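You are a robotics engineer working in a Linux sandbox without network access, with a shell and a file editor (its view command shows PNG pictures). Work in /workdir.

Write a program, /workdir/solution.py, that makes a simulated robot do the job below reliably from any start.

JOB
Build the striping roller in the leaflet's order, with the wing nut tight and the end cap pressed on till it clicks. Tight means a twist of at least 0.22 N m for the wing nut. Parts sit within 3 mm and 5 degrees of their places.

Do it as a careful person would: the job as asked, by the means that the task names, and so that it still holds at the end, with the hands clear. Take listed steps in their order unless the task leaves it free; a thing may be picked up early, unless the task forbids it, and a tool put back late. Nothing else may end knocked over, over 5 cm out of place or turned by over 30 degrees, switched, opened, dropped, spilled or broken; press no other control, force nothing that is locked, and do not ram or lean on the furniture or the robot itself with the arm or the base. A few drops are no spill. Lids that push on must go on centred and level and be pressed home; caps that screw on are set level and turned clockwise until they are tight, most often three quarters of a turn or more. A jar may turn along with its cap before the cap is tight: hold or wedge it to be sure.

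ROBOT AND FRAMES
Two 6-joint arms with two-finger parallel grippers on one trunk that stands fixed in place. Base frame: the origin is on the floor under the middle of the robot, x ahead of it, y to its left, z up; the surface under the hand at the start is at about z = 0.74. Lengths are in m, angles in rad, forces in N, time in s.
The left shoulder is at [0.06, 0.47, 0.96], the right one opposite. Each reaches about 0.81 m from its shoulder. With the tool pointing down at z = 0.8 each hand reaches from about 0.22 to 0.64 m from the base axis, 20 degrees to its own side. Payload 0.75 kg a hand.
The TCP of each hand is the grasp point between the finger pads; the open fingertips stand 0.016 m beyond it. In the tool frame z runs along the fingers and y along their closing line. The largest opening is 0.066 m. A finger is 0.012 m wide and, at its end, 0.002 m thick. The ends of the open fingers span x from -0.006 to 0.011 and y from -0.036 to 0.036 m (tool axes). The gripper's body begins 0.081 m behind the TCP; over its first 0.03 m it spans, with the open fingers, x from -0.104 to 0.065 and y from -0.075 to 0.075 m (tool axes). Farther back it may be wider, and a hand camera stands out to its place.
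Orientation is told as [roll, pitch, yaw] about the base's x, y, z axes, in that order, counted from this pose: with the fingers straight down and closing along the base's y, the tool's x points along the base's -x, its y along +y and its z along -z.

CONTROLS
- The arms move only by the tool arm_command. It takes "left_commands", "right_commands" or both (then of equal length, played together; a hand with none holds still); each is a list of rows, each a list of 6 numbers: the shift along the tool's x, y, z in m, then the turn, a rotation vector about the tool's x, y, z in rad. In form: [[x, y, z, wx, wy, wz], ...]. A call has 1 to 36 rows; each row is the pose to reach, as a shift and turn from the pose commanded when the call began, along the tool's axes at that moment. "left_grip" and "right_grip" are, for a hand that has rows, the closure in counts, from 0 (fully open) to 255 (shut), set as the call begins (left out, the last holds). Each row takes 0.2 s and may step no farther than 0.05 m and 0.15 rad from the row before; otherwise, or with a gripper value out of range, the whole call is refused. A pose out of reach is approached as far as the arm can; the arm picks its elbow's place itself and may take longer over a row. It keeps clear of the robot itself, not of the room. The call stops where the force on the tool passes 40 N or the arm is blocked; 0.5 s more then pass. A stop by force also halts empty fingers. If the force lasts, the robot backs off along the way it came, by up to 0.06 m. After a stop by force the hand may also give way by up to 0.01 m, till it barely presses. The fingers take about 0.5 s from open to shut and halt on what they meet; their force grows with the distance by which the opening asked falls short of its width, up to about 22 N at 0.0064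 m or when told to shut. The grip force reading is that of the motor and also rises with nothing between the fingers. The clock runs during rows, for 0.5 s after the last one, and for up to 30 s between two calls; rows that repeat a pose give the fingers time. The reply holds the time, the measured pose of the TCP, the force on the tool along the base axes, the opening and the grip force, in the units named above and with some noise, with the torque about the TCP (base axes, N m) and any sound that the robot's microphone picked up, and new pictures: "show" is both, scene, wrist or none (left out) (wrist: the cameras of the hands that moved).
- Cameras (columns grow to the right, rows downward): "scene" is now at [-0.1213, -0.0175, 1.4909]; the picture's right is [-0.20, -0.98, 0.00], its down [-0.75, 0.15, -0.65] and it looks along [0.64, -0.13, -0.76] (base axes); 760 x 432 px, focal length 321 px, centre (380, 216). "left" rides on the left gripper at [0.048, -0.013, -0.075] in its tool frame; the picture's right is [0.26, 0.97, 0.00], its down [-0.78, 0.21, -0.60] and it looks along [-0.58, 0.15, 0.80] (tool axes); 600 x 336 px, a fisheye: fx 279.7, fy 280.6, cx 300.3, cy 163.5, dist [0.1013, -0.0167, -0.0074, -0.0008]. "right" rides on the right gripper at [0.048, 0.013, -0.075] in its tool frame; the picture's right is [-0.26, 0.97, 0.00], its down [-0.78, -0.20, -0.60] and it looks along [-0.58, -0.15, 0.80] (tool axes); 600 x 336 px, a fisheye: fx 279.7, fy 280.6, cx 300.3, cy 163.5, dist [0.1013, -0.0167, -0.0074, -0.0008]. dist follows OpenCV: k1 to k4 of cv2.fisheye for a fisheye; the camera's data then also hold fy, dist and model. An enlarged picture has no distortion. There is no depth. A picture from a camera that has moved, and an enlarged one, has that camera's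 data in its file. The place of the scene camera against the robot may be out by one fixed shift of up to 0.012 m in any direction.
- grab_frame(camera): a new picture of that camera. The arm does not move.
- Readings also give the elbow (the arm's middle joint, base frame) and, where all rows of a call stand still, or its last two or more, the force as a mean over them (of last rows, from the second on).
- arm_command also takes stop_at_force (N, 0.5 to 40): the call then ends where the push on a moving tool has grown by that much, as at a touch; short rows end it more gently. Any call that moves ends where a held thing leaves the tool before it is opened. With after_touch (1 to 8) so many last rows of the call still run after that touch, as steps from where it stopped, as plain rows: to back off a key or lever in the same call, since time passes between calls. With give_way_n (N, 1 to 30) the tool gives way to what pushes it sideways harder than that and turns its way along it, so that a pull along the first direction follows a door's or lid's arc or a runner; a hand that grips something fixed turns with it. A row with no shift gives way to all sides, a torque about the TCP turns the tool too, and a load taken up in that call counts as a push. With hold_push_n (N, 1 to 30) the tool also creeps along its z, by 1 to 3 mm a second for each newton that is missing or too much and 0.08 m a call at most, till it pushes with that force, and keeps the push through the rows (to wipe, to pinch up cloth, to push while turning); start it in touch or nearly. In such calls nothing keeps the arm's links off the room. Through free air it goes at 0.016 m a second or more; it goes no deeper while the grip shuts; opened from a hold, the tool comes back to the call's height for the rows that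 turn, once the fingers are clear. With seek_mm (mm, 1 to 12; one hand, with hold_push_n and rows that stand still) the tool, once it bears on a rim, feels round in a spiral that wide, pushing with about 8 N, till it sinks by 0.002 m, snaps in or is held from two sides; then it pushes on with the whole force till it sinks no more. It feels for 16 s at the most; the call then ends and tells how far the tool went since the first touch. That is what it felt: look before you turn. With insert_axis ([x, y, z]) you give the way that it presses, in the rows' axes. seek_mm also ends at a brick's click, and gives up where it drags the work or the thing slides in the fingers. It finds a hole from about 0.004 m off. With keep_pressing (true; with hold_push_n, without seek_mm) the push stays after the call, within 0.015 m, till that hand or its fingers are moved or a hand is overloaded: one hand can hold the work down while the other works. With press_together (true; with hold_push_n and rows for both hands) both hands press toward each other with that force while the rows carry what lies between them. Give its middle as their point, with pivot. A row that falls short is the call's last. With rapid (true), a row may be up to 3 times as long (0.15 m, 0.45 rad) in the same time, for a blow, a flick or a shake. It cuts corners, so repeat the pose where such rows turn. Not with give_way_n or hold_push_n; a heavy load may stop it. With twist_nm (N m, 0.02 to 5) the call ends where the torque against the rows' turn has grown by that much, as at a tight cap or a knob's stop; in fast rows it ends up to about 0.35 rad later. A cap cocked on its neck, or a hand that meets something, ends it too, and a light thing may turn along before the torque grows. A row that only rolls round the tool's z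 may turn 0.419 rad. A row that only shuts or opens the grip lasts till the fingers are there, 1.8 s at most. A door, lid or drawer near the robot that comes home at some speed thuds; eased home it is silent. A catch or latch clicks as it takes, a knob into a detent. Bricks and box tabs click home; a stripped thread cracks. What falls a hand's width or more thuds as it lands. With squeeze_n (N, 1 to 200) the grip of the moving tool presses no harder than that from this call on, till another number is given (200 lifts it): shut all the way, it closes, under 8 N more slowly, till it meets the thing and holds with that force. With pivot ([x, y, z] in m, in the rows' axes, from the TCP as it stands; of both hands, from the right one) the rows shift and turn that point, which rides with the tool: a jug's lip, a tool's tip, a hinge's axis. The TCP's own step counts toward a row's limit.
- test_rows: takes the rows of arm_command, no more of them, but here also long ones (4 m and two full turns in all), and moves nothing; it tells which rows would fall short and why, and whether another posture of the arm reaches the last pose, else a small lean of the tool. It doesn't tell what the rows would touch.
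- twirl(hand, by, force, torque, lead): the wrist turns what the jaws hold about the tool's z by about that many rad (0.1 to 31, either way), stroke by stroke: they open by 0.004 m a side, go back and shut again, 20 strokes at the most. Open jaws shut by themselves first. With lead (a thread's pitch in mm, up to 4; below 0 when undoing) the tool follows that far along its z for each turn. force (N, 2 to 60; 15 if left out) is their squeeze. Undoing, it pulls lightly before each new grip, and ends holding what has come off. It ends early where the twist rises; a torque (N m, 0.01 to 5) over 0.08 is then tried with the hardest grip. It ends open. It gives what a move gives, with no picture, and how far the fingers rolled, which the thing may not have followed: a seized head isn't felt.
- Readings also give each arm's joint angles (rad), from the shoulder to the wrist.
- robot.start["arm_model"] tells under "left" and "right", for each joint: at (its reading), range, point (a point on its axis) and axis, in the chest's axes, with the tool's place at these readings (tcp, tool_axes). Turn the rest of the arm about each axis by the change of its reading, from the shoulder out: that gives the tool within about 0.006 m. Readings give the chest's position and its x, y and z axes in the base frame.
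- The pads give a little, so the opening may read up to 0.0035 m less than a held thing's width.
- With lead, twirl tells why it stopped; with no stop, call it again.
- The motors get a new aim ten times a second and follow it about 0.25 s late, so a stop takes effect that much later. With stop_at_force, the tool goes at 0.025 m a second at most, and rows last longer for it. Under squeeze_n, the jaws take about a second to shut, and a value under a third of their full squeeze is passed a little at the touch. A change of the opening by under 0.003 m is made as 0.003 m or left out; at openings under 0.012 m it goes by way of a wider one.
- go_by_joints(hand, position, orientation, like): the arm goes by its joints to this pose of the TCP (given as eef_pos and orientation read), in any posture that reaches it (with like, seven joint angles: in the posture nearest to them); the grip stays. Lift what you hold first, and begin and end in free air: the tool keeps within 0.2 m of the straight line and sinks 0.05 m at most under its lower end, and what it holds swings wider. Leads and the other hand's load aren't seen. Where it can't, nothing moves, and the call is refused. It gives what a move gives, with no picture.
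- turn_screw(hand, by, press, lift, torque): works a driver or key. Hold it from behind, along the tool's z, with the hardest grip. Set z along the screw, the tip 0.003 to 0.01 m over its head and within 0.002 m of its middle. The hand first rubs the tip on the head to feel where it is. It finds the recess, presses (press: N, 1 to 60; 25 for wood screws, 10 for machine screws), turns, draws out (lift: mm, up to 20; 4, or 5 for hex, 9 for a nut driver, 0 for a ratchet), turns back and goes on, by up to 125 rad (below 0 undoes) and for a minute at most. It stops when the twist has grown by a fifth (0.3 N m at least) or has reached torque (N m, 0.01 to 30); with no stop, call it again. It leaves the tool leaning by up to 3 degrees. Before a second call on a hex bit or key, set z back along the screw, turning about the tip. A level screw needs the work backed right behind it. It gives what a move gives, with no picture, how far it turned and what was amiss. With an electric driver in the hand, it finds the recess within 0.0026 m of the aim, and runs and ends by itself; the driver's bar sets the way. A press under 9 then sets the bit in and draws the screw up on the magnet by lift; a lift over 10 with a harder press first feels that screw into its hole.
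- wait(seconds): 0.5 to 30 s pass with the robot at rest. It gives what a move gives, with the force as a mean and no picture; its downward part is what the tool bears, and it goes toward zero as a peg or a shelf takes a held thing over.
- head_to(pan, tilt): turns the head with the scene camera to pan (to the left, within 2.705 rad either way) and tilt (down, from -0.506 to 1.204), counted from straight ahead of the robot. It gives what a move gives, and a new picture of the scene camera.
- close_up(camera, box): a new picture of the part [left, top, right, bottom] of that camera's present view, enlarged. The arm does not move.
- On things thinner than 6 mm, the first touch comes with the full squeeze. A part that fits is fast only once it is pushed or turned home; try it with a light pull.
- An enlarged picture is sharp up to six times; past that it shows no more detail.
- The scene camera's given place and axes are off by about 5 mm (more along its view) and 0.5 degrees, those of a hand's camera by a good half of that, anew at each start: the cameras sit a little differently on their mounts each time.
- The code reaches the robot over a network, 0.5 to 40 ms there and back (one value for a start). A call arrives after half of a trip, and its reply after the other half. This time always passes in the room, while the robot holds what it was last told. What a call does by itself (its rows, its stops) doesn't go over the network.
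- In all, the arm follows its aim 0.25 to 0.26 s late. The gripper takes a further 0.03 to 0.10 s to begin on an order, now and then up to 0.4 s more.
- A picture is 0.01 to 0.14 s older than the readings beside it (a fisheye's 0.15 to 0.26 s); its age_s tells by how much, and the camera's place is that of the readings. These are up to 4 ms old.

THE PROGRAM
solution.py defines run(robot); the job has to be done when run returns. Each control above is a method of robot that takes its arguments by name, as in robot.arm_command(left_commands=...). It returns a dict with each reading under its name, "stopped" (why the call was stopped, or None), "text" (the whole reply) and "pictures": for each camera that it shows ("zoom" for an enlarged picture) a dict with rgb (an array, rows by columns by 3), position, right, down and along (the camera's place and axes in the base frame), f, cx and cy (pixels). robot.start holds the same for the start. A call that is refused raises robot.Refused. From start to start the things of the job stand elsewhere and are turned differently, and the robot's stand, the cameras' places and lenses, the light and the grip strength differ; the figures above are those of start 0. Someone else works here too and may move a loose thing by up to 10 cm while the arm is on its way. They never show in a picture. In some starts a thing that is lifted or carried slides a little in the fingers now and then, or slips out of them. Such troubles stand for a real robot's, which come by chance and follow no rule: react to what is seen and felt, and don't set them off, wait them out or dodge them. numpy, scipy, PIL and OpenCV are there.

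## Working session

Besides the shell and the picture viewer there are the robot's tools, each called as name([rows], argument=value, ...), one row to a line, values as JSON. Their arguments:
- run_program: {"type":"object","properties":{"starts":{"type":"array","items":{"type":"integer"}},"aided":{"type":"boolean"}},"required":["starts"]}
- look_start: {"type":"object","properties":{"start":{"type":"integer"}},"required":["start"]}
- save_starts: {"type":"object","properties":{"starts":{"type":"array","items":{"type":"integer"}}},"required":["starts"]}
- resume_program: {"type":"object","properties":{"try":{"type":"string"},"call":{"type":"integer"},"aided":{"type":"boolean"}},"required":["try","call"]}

Start 0 reads:
clock: 0.0
left_eef_pos: [0.306, 0.1776, 1.1194]
left_orientation: [0.014, 0.008, -0.002]
left_contact_force: [-0.6, 0.4, -0.9]
left_wrist_torque: [-0.02, -0.02, 0.01]
left_gripper_width: 0.0659
left_gripper_force: 0.1
left_joint angles: [0.871, 0.115, 0.0, 1.229, 0.0, 1.815, 0.869]
left_elbow: [0.1199, 0.398, 1.251]
right_eef_pos: [0.3377, -0.0999, 1.0315]
right_orientation: [-0.012, 0.009, 0.005]
right_contact_force: [0.0, 0.3, 0.9]
right_wrist_torque: [0.0, 0.02, -0.01]
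right_gripper_width: 0.0659
right_gripper_force: 0.1
right_joint angles: [0.927, 0.379, 0.0, 1.145, 0.0, 1.635, 0.922]
right_elbow: [0.1599, -0.3369, 1.217]
chest position: [-0.0, -0.0, 0.9602]
chest axes: [[1.0, 0.0004, 0.0], [-0.0004, 1.0, 0.0], [0.0, 0.0, 1.0]]
head pan, tilt: [-0.201, 0.866]
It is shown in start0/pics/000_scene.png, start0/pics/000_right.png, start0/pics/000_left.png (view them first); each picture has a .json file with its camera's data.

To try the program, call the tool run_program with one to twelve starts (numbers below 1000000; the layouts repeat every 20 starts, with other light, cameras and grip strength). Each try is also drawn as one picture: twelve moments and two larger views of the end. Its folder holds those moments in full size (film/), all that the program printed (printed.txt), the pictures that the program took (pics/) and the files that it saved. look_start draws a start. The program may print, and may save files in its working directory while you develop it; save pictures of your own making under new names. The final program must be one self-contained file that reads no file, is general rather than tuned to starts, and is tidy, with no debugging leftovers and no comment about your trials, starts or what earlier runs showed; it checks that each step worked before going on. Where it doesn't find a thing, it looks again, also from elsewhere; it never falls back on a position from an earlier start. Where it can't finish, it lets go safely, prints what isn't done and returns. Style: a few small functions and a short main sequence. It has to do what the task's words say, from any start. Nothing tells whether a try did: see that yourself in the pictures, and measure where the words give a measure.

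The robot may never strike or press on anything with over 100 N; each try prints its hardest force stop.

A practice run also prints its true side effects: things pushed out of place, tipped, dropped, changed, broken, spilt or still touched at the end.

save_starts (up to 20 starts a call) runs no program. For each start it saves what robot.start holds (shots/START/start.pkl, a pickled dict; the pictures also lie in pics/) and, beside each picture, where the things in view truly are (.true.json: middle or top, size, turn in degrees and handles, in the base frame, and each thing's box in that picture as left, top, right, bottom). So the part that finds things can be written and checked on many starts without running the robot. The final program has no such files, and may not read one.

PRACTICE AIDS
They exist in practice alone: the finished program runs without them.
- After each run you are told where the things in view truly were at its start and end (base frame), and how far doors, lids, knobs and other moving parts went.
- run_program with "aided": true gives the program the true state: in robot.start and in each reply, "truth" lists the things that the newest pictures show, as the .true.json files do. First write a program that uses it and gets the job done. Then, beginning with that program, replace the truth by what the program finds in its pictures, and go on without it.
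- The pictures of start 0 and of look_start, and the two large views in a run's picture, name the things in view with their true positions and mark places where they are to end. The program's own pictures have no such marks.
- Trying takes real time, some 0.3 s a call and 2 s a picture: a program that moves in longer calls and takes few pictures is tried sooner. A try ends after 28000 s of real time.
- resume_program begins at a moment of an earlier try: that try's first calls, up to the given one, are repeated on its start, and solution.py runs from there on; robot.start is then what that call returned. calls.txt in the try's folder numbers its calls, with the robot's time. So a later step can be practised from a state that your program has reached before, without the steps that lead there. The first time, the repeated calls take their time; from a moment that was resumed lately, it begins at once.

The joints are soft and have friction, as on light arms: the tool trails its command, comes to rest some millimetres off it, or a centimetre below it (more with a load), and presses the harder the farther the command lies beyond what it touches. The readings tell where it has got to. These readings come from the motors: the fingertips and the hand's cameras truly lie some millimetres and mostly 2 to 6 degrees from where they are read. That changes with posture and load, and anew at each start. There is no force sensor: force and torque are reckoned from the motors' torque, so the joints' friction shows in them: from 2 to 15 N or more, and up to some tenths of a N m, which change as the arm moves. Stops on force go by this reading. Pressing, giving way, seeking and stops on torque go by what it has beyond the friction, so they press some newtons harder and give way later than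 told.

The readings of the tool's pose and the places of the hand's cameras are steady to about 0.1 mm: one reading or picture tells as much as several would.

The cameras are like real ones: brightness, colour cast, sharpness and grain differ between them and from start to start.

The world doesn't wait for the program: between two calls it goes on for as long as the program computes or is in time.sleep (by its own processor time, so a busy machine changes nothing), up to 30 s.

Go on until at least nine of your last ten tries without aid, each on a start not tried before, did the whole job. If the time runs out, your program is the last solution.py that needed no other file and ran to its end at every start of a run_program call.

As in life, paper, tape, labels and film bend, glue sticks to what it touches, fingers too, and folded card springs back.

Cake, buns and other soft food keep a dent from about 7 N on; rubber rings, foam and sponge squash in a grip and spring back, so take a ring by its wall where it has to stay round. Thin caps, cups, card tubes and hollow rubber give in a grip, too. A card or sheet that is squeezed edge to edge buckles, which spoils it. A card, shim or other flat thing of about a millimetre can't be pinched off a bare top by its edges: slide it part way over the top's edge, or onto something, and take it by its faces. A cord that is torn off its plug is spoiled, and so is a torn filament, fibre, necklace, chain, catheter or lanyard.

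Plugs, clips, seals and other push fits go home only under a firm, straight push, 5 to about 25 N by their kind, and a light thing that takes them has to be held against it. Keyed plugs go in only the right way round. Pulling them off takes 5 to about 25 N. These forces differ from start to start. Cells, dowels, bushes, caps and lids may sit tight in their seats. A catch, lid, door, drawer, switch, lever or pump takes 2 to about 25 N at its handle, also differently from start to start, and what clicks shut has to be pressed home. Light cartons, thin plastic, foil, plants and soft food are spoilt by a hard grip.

```bash
cd /workdir; ls -laR . | head -50; cat start0/pics/*.json; nproc; free -g; python3 -c "import cv2,scipy,numpy;print(cv2.__version__,scipy.__version__,numpy.__version__)"
```

```text
.:
total 16
drwxr-xr-x  4 agent agent 4096 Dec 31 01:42 .
drwxr-xr-x 22 root  root  4096 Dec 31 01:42 ..
drwxr-xr-x  2 agent agent 4096 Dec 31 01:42 pics
drwxr-xr-x  3 agent agent 4096 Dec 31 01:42 start0

./pics:
total 8
drwxr-xr-x 2 agent agent 4096 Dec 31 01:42 .
drwxr-xr-x 4 agent agent 4096 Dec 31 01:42 ..

./start0:
total 12
drwxr-xr-x 3 agent agent 4096 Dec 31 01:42 .
drwxr-xr-x 4 agent agent 4096 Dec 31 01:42 ..
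drwxr-xr-x 2 agent agent 4096 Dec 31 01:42 pics

./start0/pics:
total 1104
drwxr-xr-x 2 agent agent   4096 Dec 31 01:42 .
drwxr-xr-x 3 agent agent   4096 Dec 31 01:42 ..
-rw-r--r-- 1 agent agent    276 Jan  1  1970 000_left.json
-rw-r--r-- 1 agent agent 305400 Jan  1  1970 000_left.png
-rw-r--r-- 1 agent agent    276 Jan  1  1970 000_right.json
-rw-r--r-- 1 agent agent 277350 Jan  1  1970 000_right.png
-rw-r--r-- 1 agent agent    198 Jan  1  1970 000_scene.json
-rw-r--r-- 1 agent agent 520964 Jan  1  1970 000_scene.png
{"position": [0.2586, 0.1637, 1.1955], "right": [-0.2547, 0.9669, 0.0154], "down": [0.7822, 0.1967, 0.5912], "along": [0.5686, 0.1626, -0.8063], "f": 279.7, "cx": 300.3, "cy": 163.5, "fy": 280.6, "dist": [0.1013, -0.0167, -0.0074, -0.0008], "model": "fisheye", "age_s": 0.225}{"position": [0.2899, -0.0868, 1.1061], "right": [0.25, 0.9682, -0.0149], "down": [0.7829, -0.193, 0.5914], "along": [0.5697, -0.1595, -0.8062], "f": 279.7, "cx": 300.3, "cy": 163.5, "fy": 280.6, "dist": [0.1013, -0.0167, -0.0074, -0.0008], "model": "fisheye", "age_s": 0.182}{"position": [-0.1213, -0.0175, 1.4909], "right": [-0.1991, -0.98, 0.0], "down": [-0.7458, 0.1515, -0.6488], "along": [0.6358, -0.1292, -0.761], "f": 320.6, "cx": 380.0, "cy": 216.0, "age_s": 0.035}2
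               total        used        free      shared  buff/cache   available
Mem:               3           0           3           0           0           3
Swap:              0           0           0
4.12.0 1.16.1 2.3.5
```

View /workdir/start0/pics/000_scene.png

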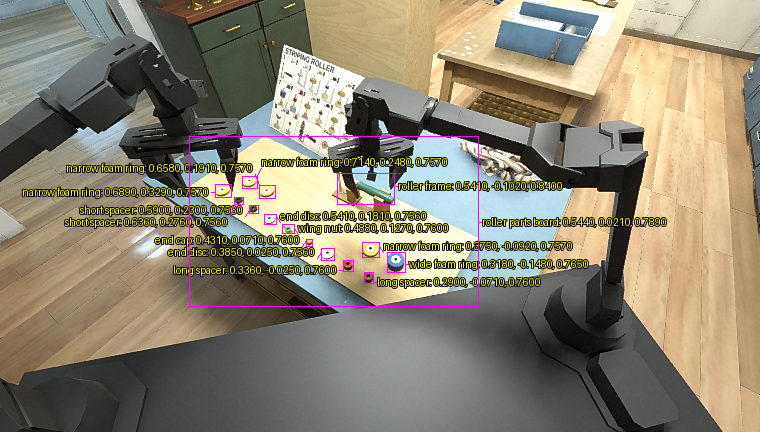

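View /workdir/start0/pics/000_right.png

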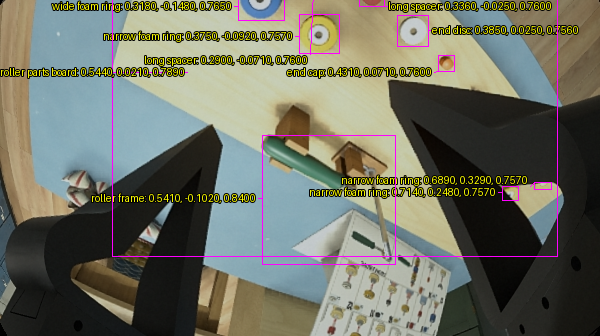

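View /workdir/start0/pics/000_left.png

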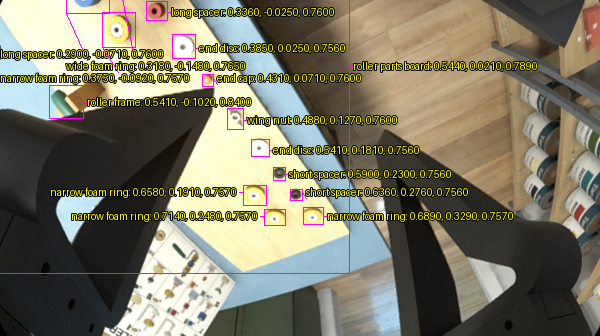

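save_starts(starts=[0,1,2,3,4,5,6,7,8,9,10,11,12,13,14,15,16,17,18,19])

```text
shots/0: start.pkl, pics/000_scene.true.json, pics/000_right.true.json, pics/000_left.true.json
shots/1: start.pkl, pics/000_scene.true.json, pics/000_right.true.json, pics/000_left.true.json
shots/2: start.pkl, pics/000_scene.true.json, pics/000_right.true.json, pics/000_left.true.json
shots/3: start.pkl, pics/000_scene.true.json, pics/000_right.true.json, pics/000_left.true.json
shots/4: start.pkl, pics/000_scene.true.json, pics/000_right.true.json, pics/000_left.true.json
shots/5: start.pkl, pics/000_scene.true.json, pics/000_right.true.json, pics/000_left.true.json
shots/6: start.pkl, pics/000_scene.true.json, pics/000_right.true.json, pics/000_left.true.json
shots/7: start.pkl, pics/000_scene.true.json, pics/000_right.true.json, pics/000_left.true.json
shots/8: start.pkl, pics/000_scene.true.json, pics/000_right.true.json, pics/000_left.true.json
shots/9: start.pkl, pics/000_scene.true.json, pics/000_right.true.json, pics/000_left.true.json
shots/10: start.pkl, pics/000_scene.true.json, pics/000_right.true.json, pics/000_left.true.json
shots/11: start.pkl, pics/000_scene.true.json, pics/000_right.true.json, pics/000_left.true.json
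shots/12: start.pkl, pics/000_scene.true.json, pics/000_right.true.json, pics/000_left.true.json
shots/13: start.pkl, pics/000_scene.true.json, pics/000_right.true.json, pics/000_left.true.json
shots/14: start.pkl, pics/000_scene.true.json, pics/000_right.true.json, pics/000_left.true.json
shots/15: start.pkl, pics/000_scene.true.json, pics/000_right.true.json, pics/000_left.true.json
shots/16: start.pkl, pics/000_scene.true.json, pics/000_right.true.json, pics/000_left.true.json
shots/17: start.pkl, pics/000_scene.true.json, pics/000_right.true.json, pics/000_left.true.json
shots/18: start.pkl, pics/000_scene.true.json, pics/000_right.true.json, pics/000_left.true.json
shots/19: start.pkl, pics/000_scene.true.json, pics/000_right.true.json, pics/000_left.true.json
```

```bash
cd /workdir; cat shots/0/pics/000_scene.true.json; echo; ls shots/0/pics; python3 -c "
import pickle
d=pickle.load(open('shots/0/start.pkl','rb'))
for k,v in d.items():
    if k=='pictures':
        for c,p in v.items(): print(c,{a:(b if a!='rgb' else b.shape) for a,b in p.items()})
    else: print(k,':',v)
"
```

```text
{"time_s": 0.0, "things": [{"name": "end disc", "centre": [0.541, 0.181, 0.756], "size": [0.034, 0.034, 0.008], "yaw": -135.0, "tilt": 0, "foot_top_z": [0.752, 0.76], "box": [264, 214, 276, 224]}, {"name": "narrow foam ring", "centre": [0.658, 0.191, 0.757], "size": [0.046, 0.046, 0.011], "yaw": -135.0, "tilt": 0, "foot_top_z": [0.752, 0.763], "box": [259, 185, 275, 198]}, {"name": "short spacer", "centre": [0.59, 0.23, 0.756], "size": [0.024, 0.024, 0.009], "yaw": -135.0, "tilt": 0, "foot_top_z": [0.752, 0.761], "box": [249, 205, 258, 213]}, {"name": "narrow foam ring", "centre": [0.714, 0.248, 0.757], "size": [0.046, 0.046, 0.011], "yaw": -135.0, "tilt": 0, "foot_top_z": [0.752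, 0.763], "box": [242, 176, 257, 188]}, {"name": "long spacer", "centre": [0.336, -0.025, 0.76], "size": [0.024, 0.024, 0.016], "yaw": -135.0, "tilt": 0, "foot_top_z": [0.752, 0.768], "box": [343, 260, 353, 271]}, {"name": "wide foam ring", "centre": [0.318, -0.148, 0.765], "size": [0.046, 0.046, 0.026], "yaw": -135.0, "tilt": 0, "foot_top_z": [0.752, 0.778], "box": [387, 252, 405, 272]}, {"name": "long spacer", "centre": [0.29, -0.071, 0.76], "size": [0.024, 0.024, 0.016], "yaw": -135.0, "tilt": 0, "foot_top_z": [0.752, 0.768], "box": [364, 272, 373, 283]}, {"name": "narrow foam ring", "centre": [0.375, -0.092, 0.757], "size": [0.046, 0.046, 0.011], "yaw": -135.0, "tilt": 0, "foot_top_z": [0.752, 0.763], "box": [362, 242, 379, 257]}, {"name": "short spacer", "centre": [0.636, 0.276, 0.756], "size": [0.024, 0.024, 0.009], "yaw": -135.0, "tilt": 0, "foot_top_z": [0.752, 0.761], "box": [234, 197, 243, 204]}, {"name": "narrow foam ring", "centre": [0.689, 0.329, 0.757], "size": [0.046, 0.046, 0.011], "yaw": -135.0, "tilt": 0, "foot_top_z": [0.752, 0.763], "box": [215, 184, 231, 197]}, {"name": "end disc", "centre": [0.385, 0.025, 0.756], "size": [0.034, 0.034, 0.008], "yaw": -135.0, "tilt": 0, "foot_top_z": [0.752, 0.76], "box": [321, 248, 334, 260]}, {"name": "wing nut", "centre": [0.488, 0.127, 0.76], "size": [0.042, 0.018, 0.017], "yaw": -135.0, "tilt": 0, "foot_top_z": [0.752, 0.769], "box": [282, 224, 294, 233]}, {"name": "end cap", "centre": [0.431, 0.071, 0.76], "size": [0.016, 0.016, 0.016], "yaw": -135.0, "tilt": 0, "foot_top_z": [0.752, 0.768], "box": [306, 239, 312, 246]}, {"name": "roller frame", "centre": [0.541, -0.102, 0.84], "size": [0.198, 0.026, 0.175], "yaw": -135.0, "tilt": 0, "foot_top_z": [0.752, 0.927], "box": [337, 173, 394, 204]}, {"name": "roller parts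 board", "centre": [0.544, 0.021, 0.789], "size": [0.86, 0.33, 0.098], "yaw": -135.0, "tilt": 0, "foot_top_z": [0.74, 0.838], "box": [189, 136, 478, 306]}]}
000_left.json
000_left.png
000_left.true.json
000_right.json
000_right.png
000_right.true.json
000_scene.json
000_scene.png
000_scene.true.json
stopped : None
text : clock: 0.0
left_eef_pos: [0.306, 0.1776, 1.1194]
left_orientation: [0.014, 0.008, -0.002]
left_contact_force: [-0.6, 0.4, -0.9]
left_wrist_torque: [-0.02, -0.02, 0.01]
left_gripper_width: 0.0659
left_gripper_force: 0.1
left_joint angles: [0.871, 0.115, 0.0, 1.229, 0.0, 1.815, 0.869]
left_elbow: [0.1199, 0.398, 1.251]
right_eef_pos: [0.3377, -0.0999, 1.0315]
right_orientation: [-0.012, 0.009, 0.005]
right_contact_force: [0.0, 0.3, 0.9]
right_wrist_torque: [0.0, 0.02, -0.01]
right_gripper_width: 0.0659
right_gripper_force: 0.1
right_joint angles: [0.927, 0.379, 0.0, 1.145, 0.0, 1.635, 0.922]
right_elbow: [0.1599, -0.3369, 1.217]
chest position: [-0.0, -0.0, 0.9602]
chest axes: [[1.0, 0.0004, 0.0], [-0.0004, 1.0, 0.0], [0.0, 0.0, 1.0]]
head pan, tilt: [-0.201, 0.866]
clock : 0.0
left_eef_pos : [0.306, 0.1776, 1.1194]
left_orientation : [0.014, 0.008, -0.002]
left_contact_force : [-0.6, 0.4, -0.9]
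left_wrist_torque : [-0.02, -0.02, 0.01]
left_gripper_width : 0.0659
left_gripper_force : 0.1
left_joint angles : [0.871, 0.115, 0.0, 1.229, 0.0, 1.815, 0.869]
left_elbow : [0.1199, 0.398, 1.251]
right_eef_pos : [0.3377, -0.0999, 1.0315]
right_orientation : [-0.012, 0.009, 0.005]
right_contact_force : [0.0, 0.3, 0.9]
right_wrist_torque : [0.0, 0.02, -0.01]
right_gripper_width : 0.0659
right_gripper_force : 0.1
right_joint angles : [0.927, 0.379, 0.0, 1.145, 0.0, 1.635, 0.922]
right_elbow : [0.1599, -0.3369, 1.217]
chest position : [-0.0, -0.0, 0.9602]
chest axes : [[1.0, 0.0004, 0.0], [-0.0004, 1.0, 0.0], [0.0, 0.0, 1.0]]
head pan, tilt : [-0.201, 0.866]
scene {'position': array([-0.1213, -0.0175,  1.4909]), 'right': array([-0.1991, -0.98  ,  0.    ]), 'down': array([-0.7458,  0.1515, -0.6488]), 'along': array([ 0.6358, -0.1292, -0.761 ]), 'f': 320.6, 'cx': 380.0, 'cy': 216.0, 'age_s': 0.035, 'rgb': (432, 760, 3)}
right {'position': array([ 0.2899, -0.0868,  1.1061]), 'right': array([ 0.25  ,  0.9682, -0.0149]), 'down': array([ 0.7829, -0.193 ,  0.5914]), 'along': array([ 0.5697, -0.1595, -0.8062]), 'f': 279.7, 'cx': 300.3, 'cy': 163.5, 'fy': 280.6, 'dist': array([ 0.1013, -0.0167, -0.0074, -0.0008]), 'model': 'fisheye', 'age_s': 0.182, 'rgb': (336, 600, 3)}
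left {'position': array([0.2586, 0.1637, 1.1955]), 'right': array([-0.2547,  0.9669,  0.0154]), 'down': array([0.7822, 0.1967, 0.5912]), 'along': array([ 0.5686,  0.1626, -0.8063]), 'f': 279.7, 'cx': 300.3, 'cy': 163.5, 'fy': 280.6, 'dist': array([ 0.1013, -0.0167, -0.0074, -0.0008]), 'model': 'fisheye', 'age_s': 0.225, 'rgb': (336, 600, 3)}
arm_model : {'left': {'at': [0.87127, 0.11467, 0.00017, 1.22801, -0.0007, 1.81567, 0.86848], 'range': [[-3.05433, 3.05433], [-1.81514, 1.22173], [0.0, 0.0], [0.03491, 3.10669], [-3.05433, 3.05433], [-1.8326, 2.19911], [-3.05433, 3.05433]], 'point': [[0.06, 0.47, -0.048], [0.06, 0.47, 0.0], [0.06, 0.47, 0.0], [0.1202, 0.3984, 0.2912], [0.2456, 0.2494, 0.3364], [0.3083, 0.1748, 0.359], [0.3073, 0.1762, 0.2543]], 'axis': [[0.0, 0.0, -1.0], [0.7652, 0.6438, 0.0], [0.0, 0.0, 0.0], [0.7652, 0.6438, 0.0], [-0.6271, 0.7454, -0.2261], [0.7651, 0.6439, 0.0007], [0.0103, -0.0133, 0.9999]], 'slides': [False, False, False, False, False, False, False], 'tcp': [0.3064, 0.1775, 0.1593], 'tool_axes': [[-1.0, 0.0019, 0.0095], [0.002, 0.9999, 0.0133], [-0.0095, 0.0133, -0.9999]]}, 'right': {'at': [0.92694, 0.37804, 0.0, 1.14494, 0.0007, 1.63502, 0.92118], 'range': [[-3.05433, 3.05433], [-1.81514, 1.22173], [0.0, 0.0], [0.03491, 3.10669], [-3.05433, 3.05433], [-1.8326, 2.19911], [-3.05433, 3.05433]], 'point': [[0.06, -0.47, -0.0481], [0.06, -0.47, 0.0], [0.06, -0.47, 0.0], [0.1597, -0.3372, 0.2568], [0.2796, -0.1774, 0.2664], [0.3395, -0.0975, 0.2712], [0.3385, -0.0988, 0.1665]], 'axis': [[0.0, 0.0, 1.0], [-0.7998, 0.6002, 0.0], [0.0, 0.0, 0.0], [-0.7998, 0.6002, 0.0], [0.5995, 0.7989, 0.0479], [-0.7998, 0.6002, 0.0006], [-0.0103, -0.0126, -0.9999]], 'slides': [False, False, False, False, False, False, False], 'tcp': [0.3376, -0.1, 0.0715], 'tool_axes':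 [[-0.9999, -0.0051, 0.0096], [-0.0052, 0.9999, -0.0126], [-0.0095, -0.0126, -0.9999]]}}
```

View /workdir/shots/0/pics/000_scene.png

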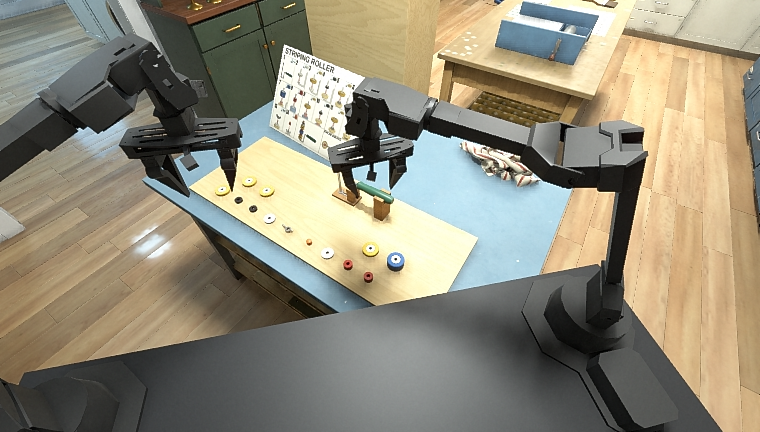

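```bash
cd /workdir; mkdir -p v; cat > /tmp/m.py <<'E'
import cv2,numpy as np,json
for g in range(0,20,4):
    ims=[cv2.imread(f'shots/{i}/pics/000_scene.png') for i in range(g,g+4)]
    cv2.imwrite(f'v/m{g}.png',np.vstack([np.hstack(ims[:2]),np.hstack(ims[2:])]))
import pickle
for i in range(20):
    T={}
    for c in ['scene','left','right']:
        for t in json.load(open(f'shots/{i}/pics/000_{c}.true.json'))['things']:
            T[(t['name'],tuple(t['centre']))]=t
    d=pickle.load(open(f'shots/{i}/start.pkl','rb'))
    from collections import Counter
    print(i,dict(Counter(k[0] for k in T)), d['left_eef_pos'],d['right_eef_pos'],d['head pan, tilt'],d['chest position'])
    for k,t in T.items():
        if k[0].startswith('roller'): print('    ',t)
E
python3 /tmp/m.py
```

```text
0 {'end disc': 2, 'narrow foam ring': 4, 'short spacer': 2, 'long spacer': 2, 'wide foam ring': 1, 'wing nut': 1, 'end cap': 1, 'roller frame': 1, 'roller parts board': 1} [0.306, 0.1776, 1.1194] [0.3377, -0.0999, 1.0315] [-0.201, 0.866] [-0.0, -0.0, 0.9602]
     {'name': 'roller frame', 'centre': [0.541, -0.102, 0.84], 'size': [0.198, 0.026, 0.175], 'yaw': -135.0, 'tilt': 0, 'foot_top_z': [0.752, 0.927], 'box': [262, 135, 395, 264]}
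     {'name': 'roller parts board', 'centre': [0.544, 0.021, 0.789], 'size': [0.86, 0.33, 0.098], 'yaw': -135.0, 'tilt': 0, 'foot_top_z': [0.74, 0.838], 'box': [112, -119, 557, 256]}
1 {'end disc': 2, 'narrow foam ring': 4, 'short spacer': 2, 'long spacer': 2, 'wide foam ring': 1, 'wing nut': 1, 'end cap': 1, 'roller frame': 1, 'roller parts board': 1} [0.3573, 0.217, 1.0609] [0.3431, -0.0775, 1.0316] [0.094, 0.827] [0.0, -0.0, 0.9599]
     {'name': 'roller frame', 'centre': [0.541, -0.102, 0.84], 'size': [0.198, 0.026, 0.175], 'yaw': -135.0, 'tilt': 0, 'foot_top_z': [0.752, 0.927], 'box': [242, 139, 375, 270]}
     {'name': 'roller parts board', 'centre': [0.544, 0.021, 0.789], 'size': [0.86, 0.33, 0.098], 'yaw': -135.0, 'tilt': 0, 'foot_top_z': [0.74, 0.838], 'box': [100, -116, 532, 257]}
2 {'end disc': 2, 'narrow foam ring': 4, 'short spacer': 2, 'long spacer': 2, 'wide foam ring': 1, 'wing nut': 1, 'end cap': 1, 'roller frame': 1, 'roller parts board': 1} [0.276, 0.2216, 1.1498] [0.3429, -0.0803, 1.031] [0.127, 0.927] [0.0001, -0.0001, 0.9601]
     {'name': 'roller frame', 'centre': [0.541, -0.103, 0.84], 'size': [0.198, 0.026, 0.175], 'yaw': -135.0, 'tilt': 0, 'foot_top_z': [0.752, 0.927], 'box': [247, 165, 397, 281]}
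     {'name': 'roller parts board', 'centre': [0.544, 0.021, 0.789], 'size': [0.86, 0.33, 0.098], 'yaw': -135.0, 'tilt': 0, 'foot_top_z': [0.74, 0.838], 'box': [100, -83, 546, 263]}
3 {'end disc': 2, 'narrow foam ring': 4, 'short spacer': 2, 'long spacer': 2, 'wide foam ring': 1, 'wing nut': 1, 'end cap': 1, 'roller frame': 1, 'roller parts board': 1} [0.3945, 0.3029, 1.0633] [0.2835, -0.0524, 1.0648] [-0.04, 0.778] [-0.0, -0.0, 0.9601]
     {'name': 'roller frame', 'centre': [0.541, -0.102, 0.84], 'size': [0.198, 0.026, 0.175], 'yaw': -135.0, 'tilt': 0, 'foot_top_z': [0.752, 0.927], 'box': [257, 192, 384, 284]}
     {'name': 'roller parts board', 'centre': [0.544, 0.021, 0.789], 'size': [0.86, 0.33, 0.098], 'yaw': -135.0, 'tilt': 0, 'foot_top_z': [0.74, 0.838], 'box': [130, -15, 544, 264]}
4 {'end disc': 2, 'narrow foam ring': 4, 'short spacer': 2, 'long spacer': 2, 'wide foam ring': 1, 'wing nut': 1, 'end cap': 1, 'roller frame': 1, 'roller parts board': 1} [0.2985, 0.1908, 1.0844] [0.3459, -0.0688, 1.0313] [0.19, 1.009] [0.0002, -0.0, 0.96]
     {'name': 'roller frame', 'centre': [0.541, -0.102, 0.84], 'size': [0.198, 0.026, 0.175], 'yaw': -135.0, 'tilt': 0, 'foot_top_z': [0.752, 0.927], 'box': [240, 183, 393, 293]}
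     {'name': 'roller parts board', 'centre': [0.544, 0.021, 0.789], 'size': [0.86, 0.33, 0.098], 'yaw': -135.0, 'tilt': 0, 'foot_top_z': [0.74, 0.838], 'box': [100, -52, 531, 264]}
5 {'end disc': 2, 'narrow foam ring': 4, 'short spacer': 2, 'long spacer': 2, 'wide foam ring': 1, 'wing nut': 1, 'end cap': 1, 'roller frame': 1, 'roller parts board': 1} [0.2964, 0.1939, 1.1267] [0.3393, -0.094, 1.0315] [0.218, 0.866] [0.0, -0.0001, 0.9599]
     {'name': 'roller frame', 'centre': [0.541, -0.102, 0.84], 'size': [0.198, 0.026, 0.175], 'yaw': -135.0, 'tilt': 0, 'foot_top_z': [0.752, 0.927], 'box': [263, 157, 410, 279]}
     {'name': 'roller parts board', 'centre': [0.544, 0.021, 0.789], 'size': [0.86, 0.33, 0.098], 'yaw': -135.0, 'tilt': 0, 'foot_top_z': [0.74, 0.838], 'box': [112, -96, 538, 254]}
6 {'end disc': 2, 'narrow foam ring': 4, 'short spacer': 2, 'long spacer': 2, 'wide foam ring': 1, 'wing nut': 1, 'end cap': 1, 'roller frame': 1, 'roller parts board': 1} [0.3398, 0.2439, 1.0919] [0.3484, -0.0529, 1.0306] [0.354, 0.878] [-0.0001, 0.0, 0.9601]
     {'name': 'roller frame', 'centre': [0.541, -0.103, 0.84], 'size': [0.198, 0.026, 0.175], 'yaw': -135.0, 'tilt': 0, 'foot_top_z': [0.752, 0.927], 'box': [231, 145, 368, 271]}
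     {'name': 'roller parts board', 'centre': [0.544, 0.021, 0.789], 'size': [0.86, 0.33, 0.098], 'yaw': -135.0, 'tilt': 0, 'foot_top_z': [0.74, 0.838], 'box': [97, -101, 551, 260]}
7 {'end disc': 2, 'narrow foam ring': 4, 'short spacer': 2, 'long spacer': 2, 'wide foam ring': 1, 'wing nut': 1, 'end cap': 1, 'roller frame': 1, 'roller parts board': 1} [0.2985, 0.1888, 1.1033] [0.285, -0.0458, 1.0668] [0.112, 0.939] [-0.0, -0.0001, 0.9598]
     {'name': 'roller frame', 'centre': [0.541, -0.102, 0.84], 'size': [0.198, 0.026, 0.175], 'yaw': -135.0, 'tilt': 0, 'foot_top_z': [0.752, 0.927], 'box': [242, 180, 360, 283]}
     {'name': 'roller parts board', 'centre': [0.544, 0.021, 0.789], 'size': [0.86, 0.33, 0.098], 'yaw': -135.0, 'tilt': 0, 'foot_top_z': [0.74, 0.838], 'box': [122, -31, 537, 275]}
8 {'end disc': 2, 'narrow foam ring': 4, 'short spacer': 2, 'long spacer': 2, 'wide foam ring': 1, 'wing nut': 1, 'end cap': 1, 'roller frame': 1, 'roller parts board': 1} [0.2858, 0.2094, 1.1437] [0.3445, -0.0746, 1.0312] [0.08, 0.789] [-0.0, 0.0001, 0.96]
     {'name': 'roller frame', 'centre': [0.541, -0.102, 0.84], 'size': [0.198, 0.026, 0.175], 'yaw': -135.0, 'tilt': 0, 'foot_top_z': [0.752, 0.927], 'box': [253, 139, 396, 257]}
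     {'name': 'roller parts board', 'centre': [0.544, 0.021, 0.789], 'size': [0.86, 0.33, 0.098], 'yaw': -135.0, 'tilt': 0, 'foot_top_z': [0.74, 0.838], 'box': [108, -111, 553, 231]}
9 {'end disc': 2, 'narrow foam ring': 4, 'short spacer': 2, 'long spacer': 2, 'wide foam ring': 1, 'wing nut': 1, 'end cap': 1, 'roller frame': 1, 'roller parts board': 1} [0.3786, 0.2704, 1.0746] [0.3471, -0.061, 1.0308] [-0.152, 1.005] [0.0001, -0.0, 0.9601]
     {'name': 'roller frame', 'centre': [0.541, -0.102, 0.84], 'size': [0.198, 0.026, 0.175], 'yaw': -135.0, 'tilt': 0, 'foot_top_z': [0.752, 0.927], 'box': [239, 147, 383, 273]}
     {'name': 'roller parts board', 'centre': [0.544, 0.021, 0.789], 'size': [0.86, 0.33, 0.098], 'yaw': -135.0, 'tilt': 0, 'foot_top_z': [0.74, 0.838], 'box': [100, -105, 539, 250]}
10 {'end disc': 2, 'narrow foam ring': 4, 'short spacer': 2, 'long spacer': 2, 'wide foam ring': 1, 'wing nut': 1, 'end cap': 1, 'roller frame': 1, 'roller parts board': 1} [0.3993, 0.3059, 1.0545] [0.344, -0.0764, 1.0309] [-0.202, 0.883] [0.0001, -0.0001, 0.96]
     {'name': 'roller frame', 'centre': [0.541, -0.103, 0.84], 'size': [0.198, 0.026, 0.175], 'yaw': -135.0, 'tilt': 0, 'foot_top_z': [0.752, 0.927], 'box': [264, 156, 412, 278]}
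     {'name': 'roller parts board', 'centre': [0.544, 0.021, 0.789], 'size': [0.86, 0.33, 0.098], 'yaw': -135.0, 'tilt': 0, 'foot_top_z': [0.74, 0.838], 'box': [122, -88, 548, 247]}
11 {'end disc': 2, 'narrow foam ring': 4, 'short spacer': 2, 'long spacer': 2, 'wide foam ring': 1, 'wing nut': 1, 'roller frame': 1, 'roller parts board': 1} [0.3066, 0.1752, 1.0571] [0.2836, -0.0541, 1.0694] [0.103, 0.885] [-0.0, -0.0001, 0.9601]
     {'name': 'roller frame', 'centre': [0.541, -0.102, 0.84], 'size': [0.198, 0.026, 0.175], 'yaw': -135.0, 'tilt': 0, 'foot_top_z': [0.752, 0.927], 'box': [254, 175, 374, 272]}
     {'name': 'roller parts board', 'centre': [0.544, 0.021, 0.789], 'size': [0.86, 0.33, 0.098], 'yaw': -135.0, 'tilt': 0, 'foot_top_z': [0.74, 0.838], 'box': [128, -37, 530, 258]}
12 {'end disc': 2, 'narrow foam ring': 4, 'short spacer': 2, 'long spacer': 2, 'wide foam ring': 1, 'wing nut': 1, 'end cap': 1, 'roller frame': 1, 'roller parts board': 1} [0.3333, 0.2523, 1.0796] [0.2869, -0.0326, 1.066] [0.063, 0.778] [0.0, 0.0, 0.96]
     {'name': 'roller frame', 'centre': [0.541, -0.103, 0.84], 'size': [0.198, 0.026, 0.175], 'yaw': -135.0, 'tilt': 0, 'foot_top_z': [0.752, 0.927], 'box': [231, 186, 351, 286]}
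     {'name': 'roller parts board', 'centre': [0.544, 0.021, 0.789], 'size': [0.86, 0.33, 0.098], 'yaw': -135.0, 'tilt': 0, 'foot_top_z': [0.74, 0.838], 'box': [112, -23, 532, 270]}
13 {'end disc': 2, 'narrow foam ring': 4, 'short spacer': 2, 'long spacer': 2, 'wide foam ring': 1, 'wing nut': 1, 'end cap': 1, 'roller frame': 1, 'roller parts board': 1} [0.2945, 0.1963, 1.1292] [0.2781, -0.0746, 1.0857] [0.066, 0.887] [0.0002, 0.0001, 0.9599]
     {'name': 'roller frame', 'centre': [0.541, -0.102, 0.84], 'size': [0.198, 0.026, 0.175], 'yaw': -135.0, 'tilt': 0, 'foot_top_z': [0.752, 0.927], 'box': [274, 158, 387, 261]}
     {'name': 'roller parts board', 'centre': [0.544, 0.021, 0.789], 'size': [0.86, 0.33, 0.098], 'yaw': -135.0, 'tilt': 0, 'foot_top_z': [0.74, 0.838], 'box': [148, -50, 544, 257]}
14 {'end disc': 2, 'narrow foam ring': 4, 'short spacer': 2, 'long spacer': 2, 'wide foam ring': 1, 'wing nut': 1, 'end cap': 1, 'roller frame': 1, 'roller parts board': 1} [0.3335, 0.2521, 1.0913] [0.351, -0.0364, 1.0308] [-0.213, 0.935] [0.0001, -0.0001, 0.96]
     {'name': 'roller frame', 'centre': [0.541, -0.103, 0.84], 'size': [0.198, 0.026, 0.175], 'yaw': -135.0, 'tilt': 0, 'foot_top_z': [0.752, 0.927], 'box': [231, 152, 375, 273]}
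     {'name': 'roller parts board', 'centre': [0.544, 0.021, 0.789], 'size': [0.86, 0.33, 0.098], 'yaw': -135.0, 'tilt': 0, 'foot_top_z': [0.74, 0.838], 'box': [103, -91, 564, 260]}
15 {'end disc': 2, 'narrow foam ring': 4, 'short spacer': 2, 'long spacer': 2, 'wide foam ring': 1, 'wing nut': 1, 'end cap': 1, 'roller frame': 1, 'roller parts board': 1} [0.3047, 0.1798, 1.086] [0.3394, -0.0945, 1.0314] [0.122, 0.871] [0.0, 0.0, 0.9599]
     {'name': 'roller frame', 'centre': [0.541, -0.102, 0.84], 'size': [0.198, 0.026, 0.175], 'yaw': -135.0, 'tilt': 0, 'foot_top_z': [0.752, 0.927], 'box': [273, 151, 418, 271]}
     {'name': 'roller parts board', 'centre': [0.544, 0.021, 0.789], 'size': [0.86, 0.33, 0.098], 'yaw': -135.0, 'tilt': 0, 'foot_top_z': [0.74, 0.838], 'box': [125, -93, 536, 241]}
16 {'end disc': 2, 'narrow foam ring': 4, 'short spacer': 2, 'long spacer': 2, 'wide foam ring': 1, 'wing nut': 1, 'end cap': 1, 'roller frame': 1, 'roller parts board': 1} [0.3425, 0.2384, 1.0542] [0.2857, -0.0406, 1.0915] [-0.124, 0.908] [0.0001, 0.0, 0.96]
     {'name': 'roller frame', 'centre': [0.541, -0.103, 0.84], 'size': [0.198, 0.026, 0.175], 'yaw': -135.0, 'tilt': 0, 'foot_top_z': [0.752, 0.927], 'box': [235, 160, 346, 256]}
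     {'name': 'roller parts board', 'centre': [0.544, 0.021, 0.789], 'size': [0.86, 0.33, 0.098], 'yaw': -135.0, 'tilt': 0, 'foot_top_z': [0.74, 0.838], 'box': [115, -42, 506, 247]}
17 {'end disc': 2, 'narrow foam ring': 4, 'short spacer': 2, 'long spacer': 2, 'wide foam ring': 1, 'wing nut': 1, 'end cap': 1, 'roller frame': 1, 'roller parts board': 1} [0.3934, 0.3271, 1.0951] [0.3434, -0.0798, 1.031] [-0.18, 0.89] [0.0, 0.0002, 0.9601]
     {'name': 'roller frame', 'centre': [0.541, -0.102, 0.84], 'size': [0.198, 0.026, 0.175], 'yaw': -135.0, 'tilt': 0, 'foot_top_z': [0.752, 0.927], 'box': [237, 150, 380, 272]}
     {'name': 'roller parts board', 'centre': [0.544, 0.021, 0.789], 'size': [0.86, 0.33, 0.098], 'yaw': -135.0, 'tilt': 0, 'foot_top_z': [0.74, 0.838], 'box': [93, -101, 537, 256]}
18 {'end disc': 2, 'narrow foam ring': 4, 'short spacer': 2, 'long spacer': 2, 'wide foam ring': 1, 'wing nut': 1, 'end cap': 1, 'roller frame': 1, 'roller parts board': 1} [0.3518, 0.2698, 1.0326] [0.3498, -0.043, 1.0311] [0.363, 0.845] [-0.0, 0.0001, 0.9601]
     {'name': 'roller frame', 'centre': [0.541, -0.103, 0.84], 'size': [0.198, 0.026, 0.175], 'yaw': -135.0, 'tilt': 0, 'foot_top_z': [0.752, 0.927], 'box': [216, 152, 351, 270]}
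     {'name': 'roller parts board', 'centre': [0.544, 0.021, 0.789], 'size': [0.86, 0.33, 0.098], 'yaw': -135.0, 'tilt': 0, 'foot_top_z': [0.74, 0.838], 'box': [79, -91, 532, 251]}
19 {'end disc': 2, 'narrow foam ring': 4, 'short spacer': 2, 'long spacer': 2, 'wide foam ring': 1, 'wing nut': 1, 'end cap': 1, 'roller frame': 1, 'roller parts board': 1} [0.3611, 0.2099, 1.0324] [0.2818, -0.0616, 1.0669] [0.106, 0.949] [0.0001, -0.0001, 0.96]
     {'name': 'roller frame', 'centre': [0.541, -0.102, 0.84], 'size': [0.198, 0.026, 0.175], 'yaw': -135.0, 'tilt': 0, 'foot_top_z': [0.752, 0.927], 'box': [258, 190, 381, 293]}
     {'name': 'roller parts board', 'centre': [0.544, 0.021, 0.789], 'size': [0.86, 0.33, 0.098], 'yaw': -135.0, 'tilt': 0, 'foot_top_z': [0.74, 0.838], 'box': [134, -19, 544, 283]}
```

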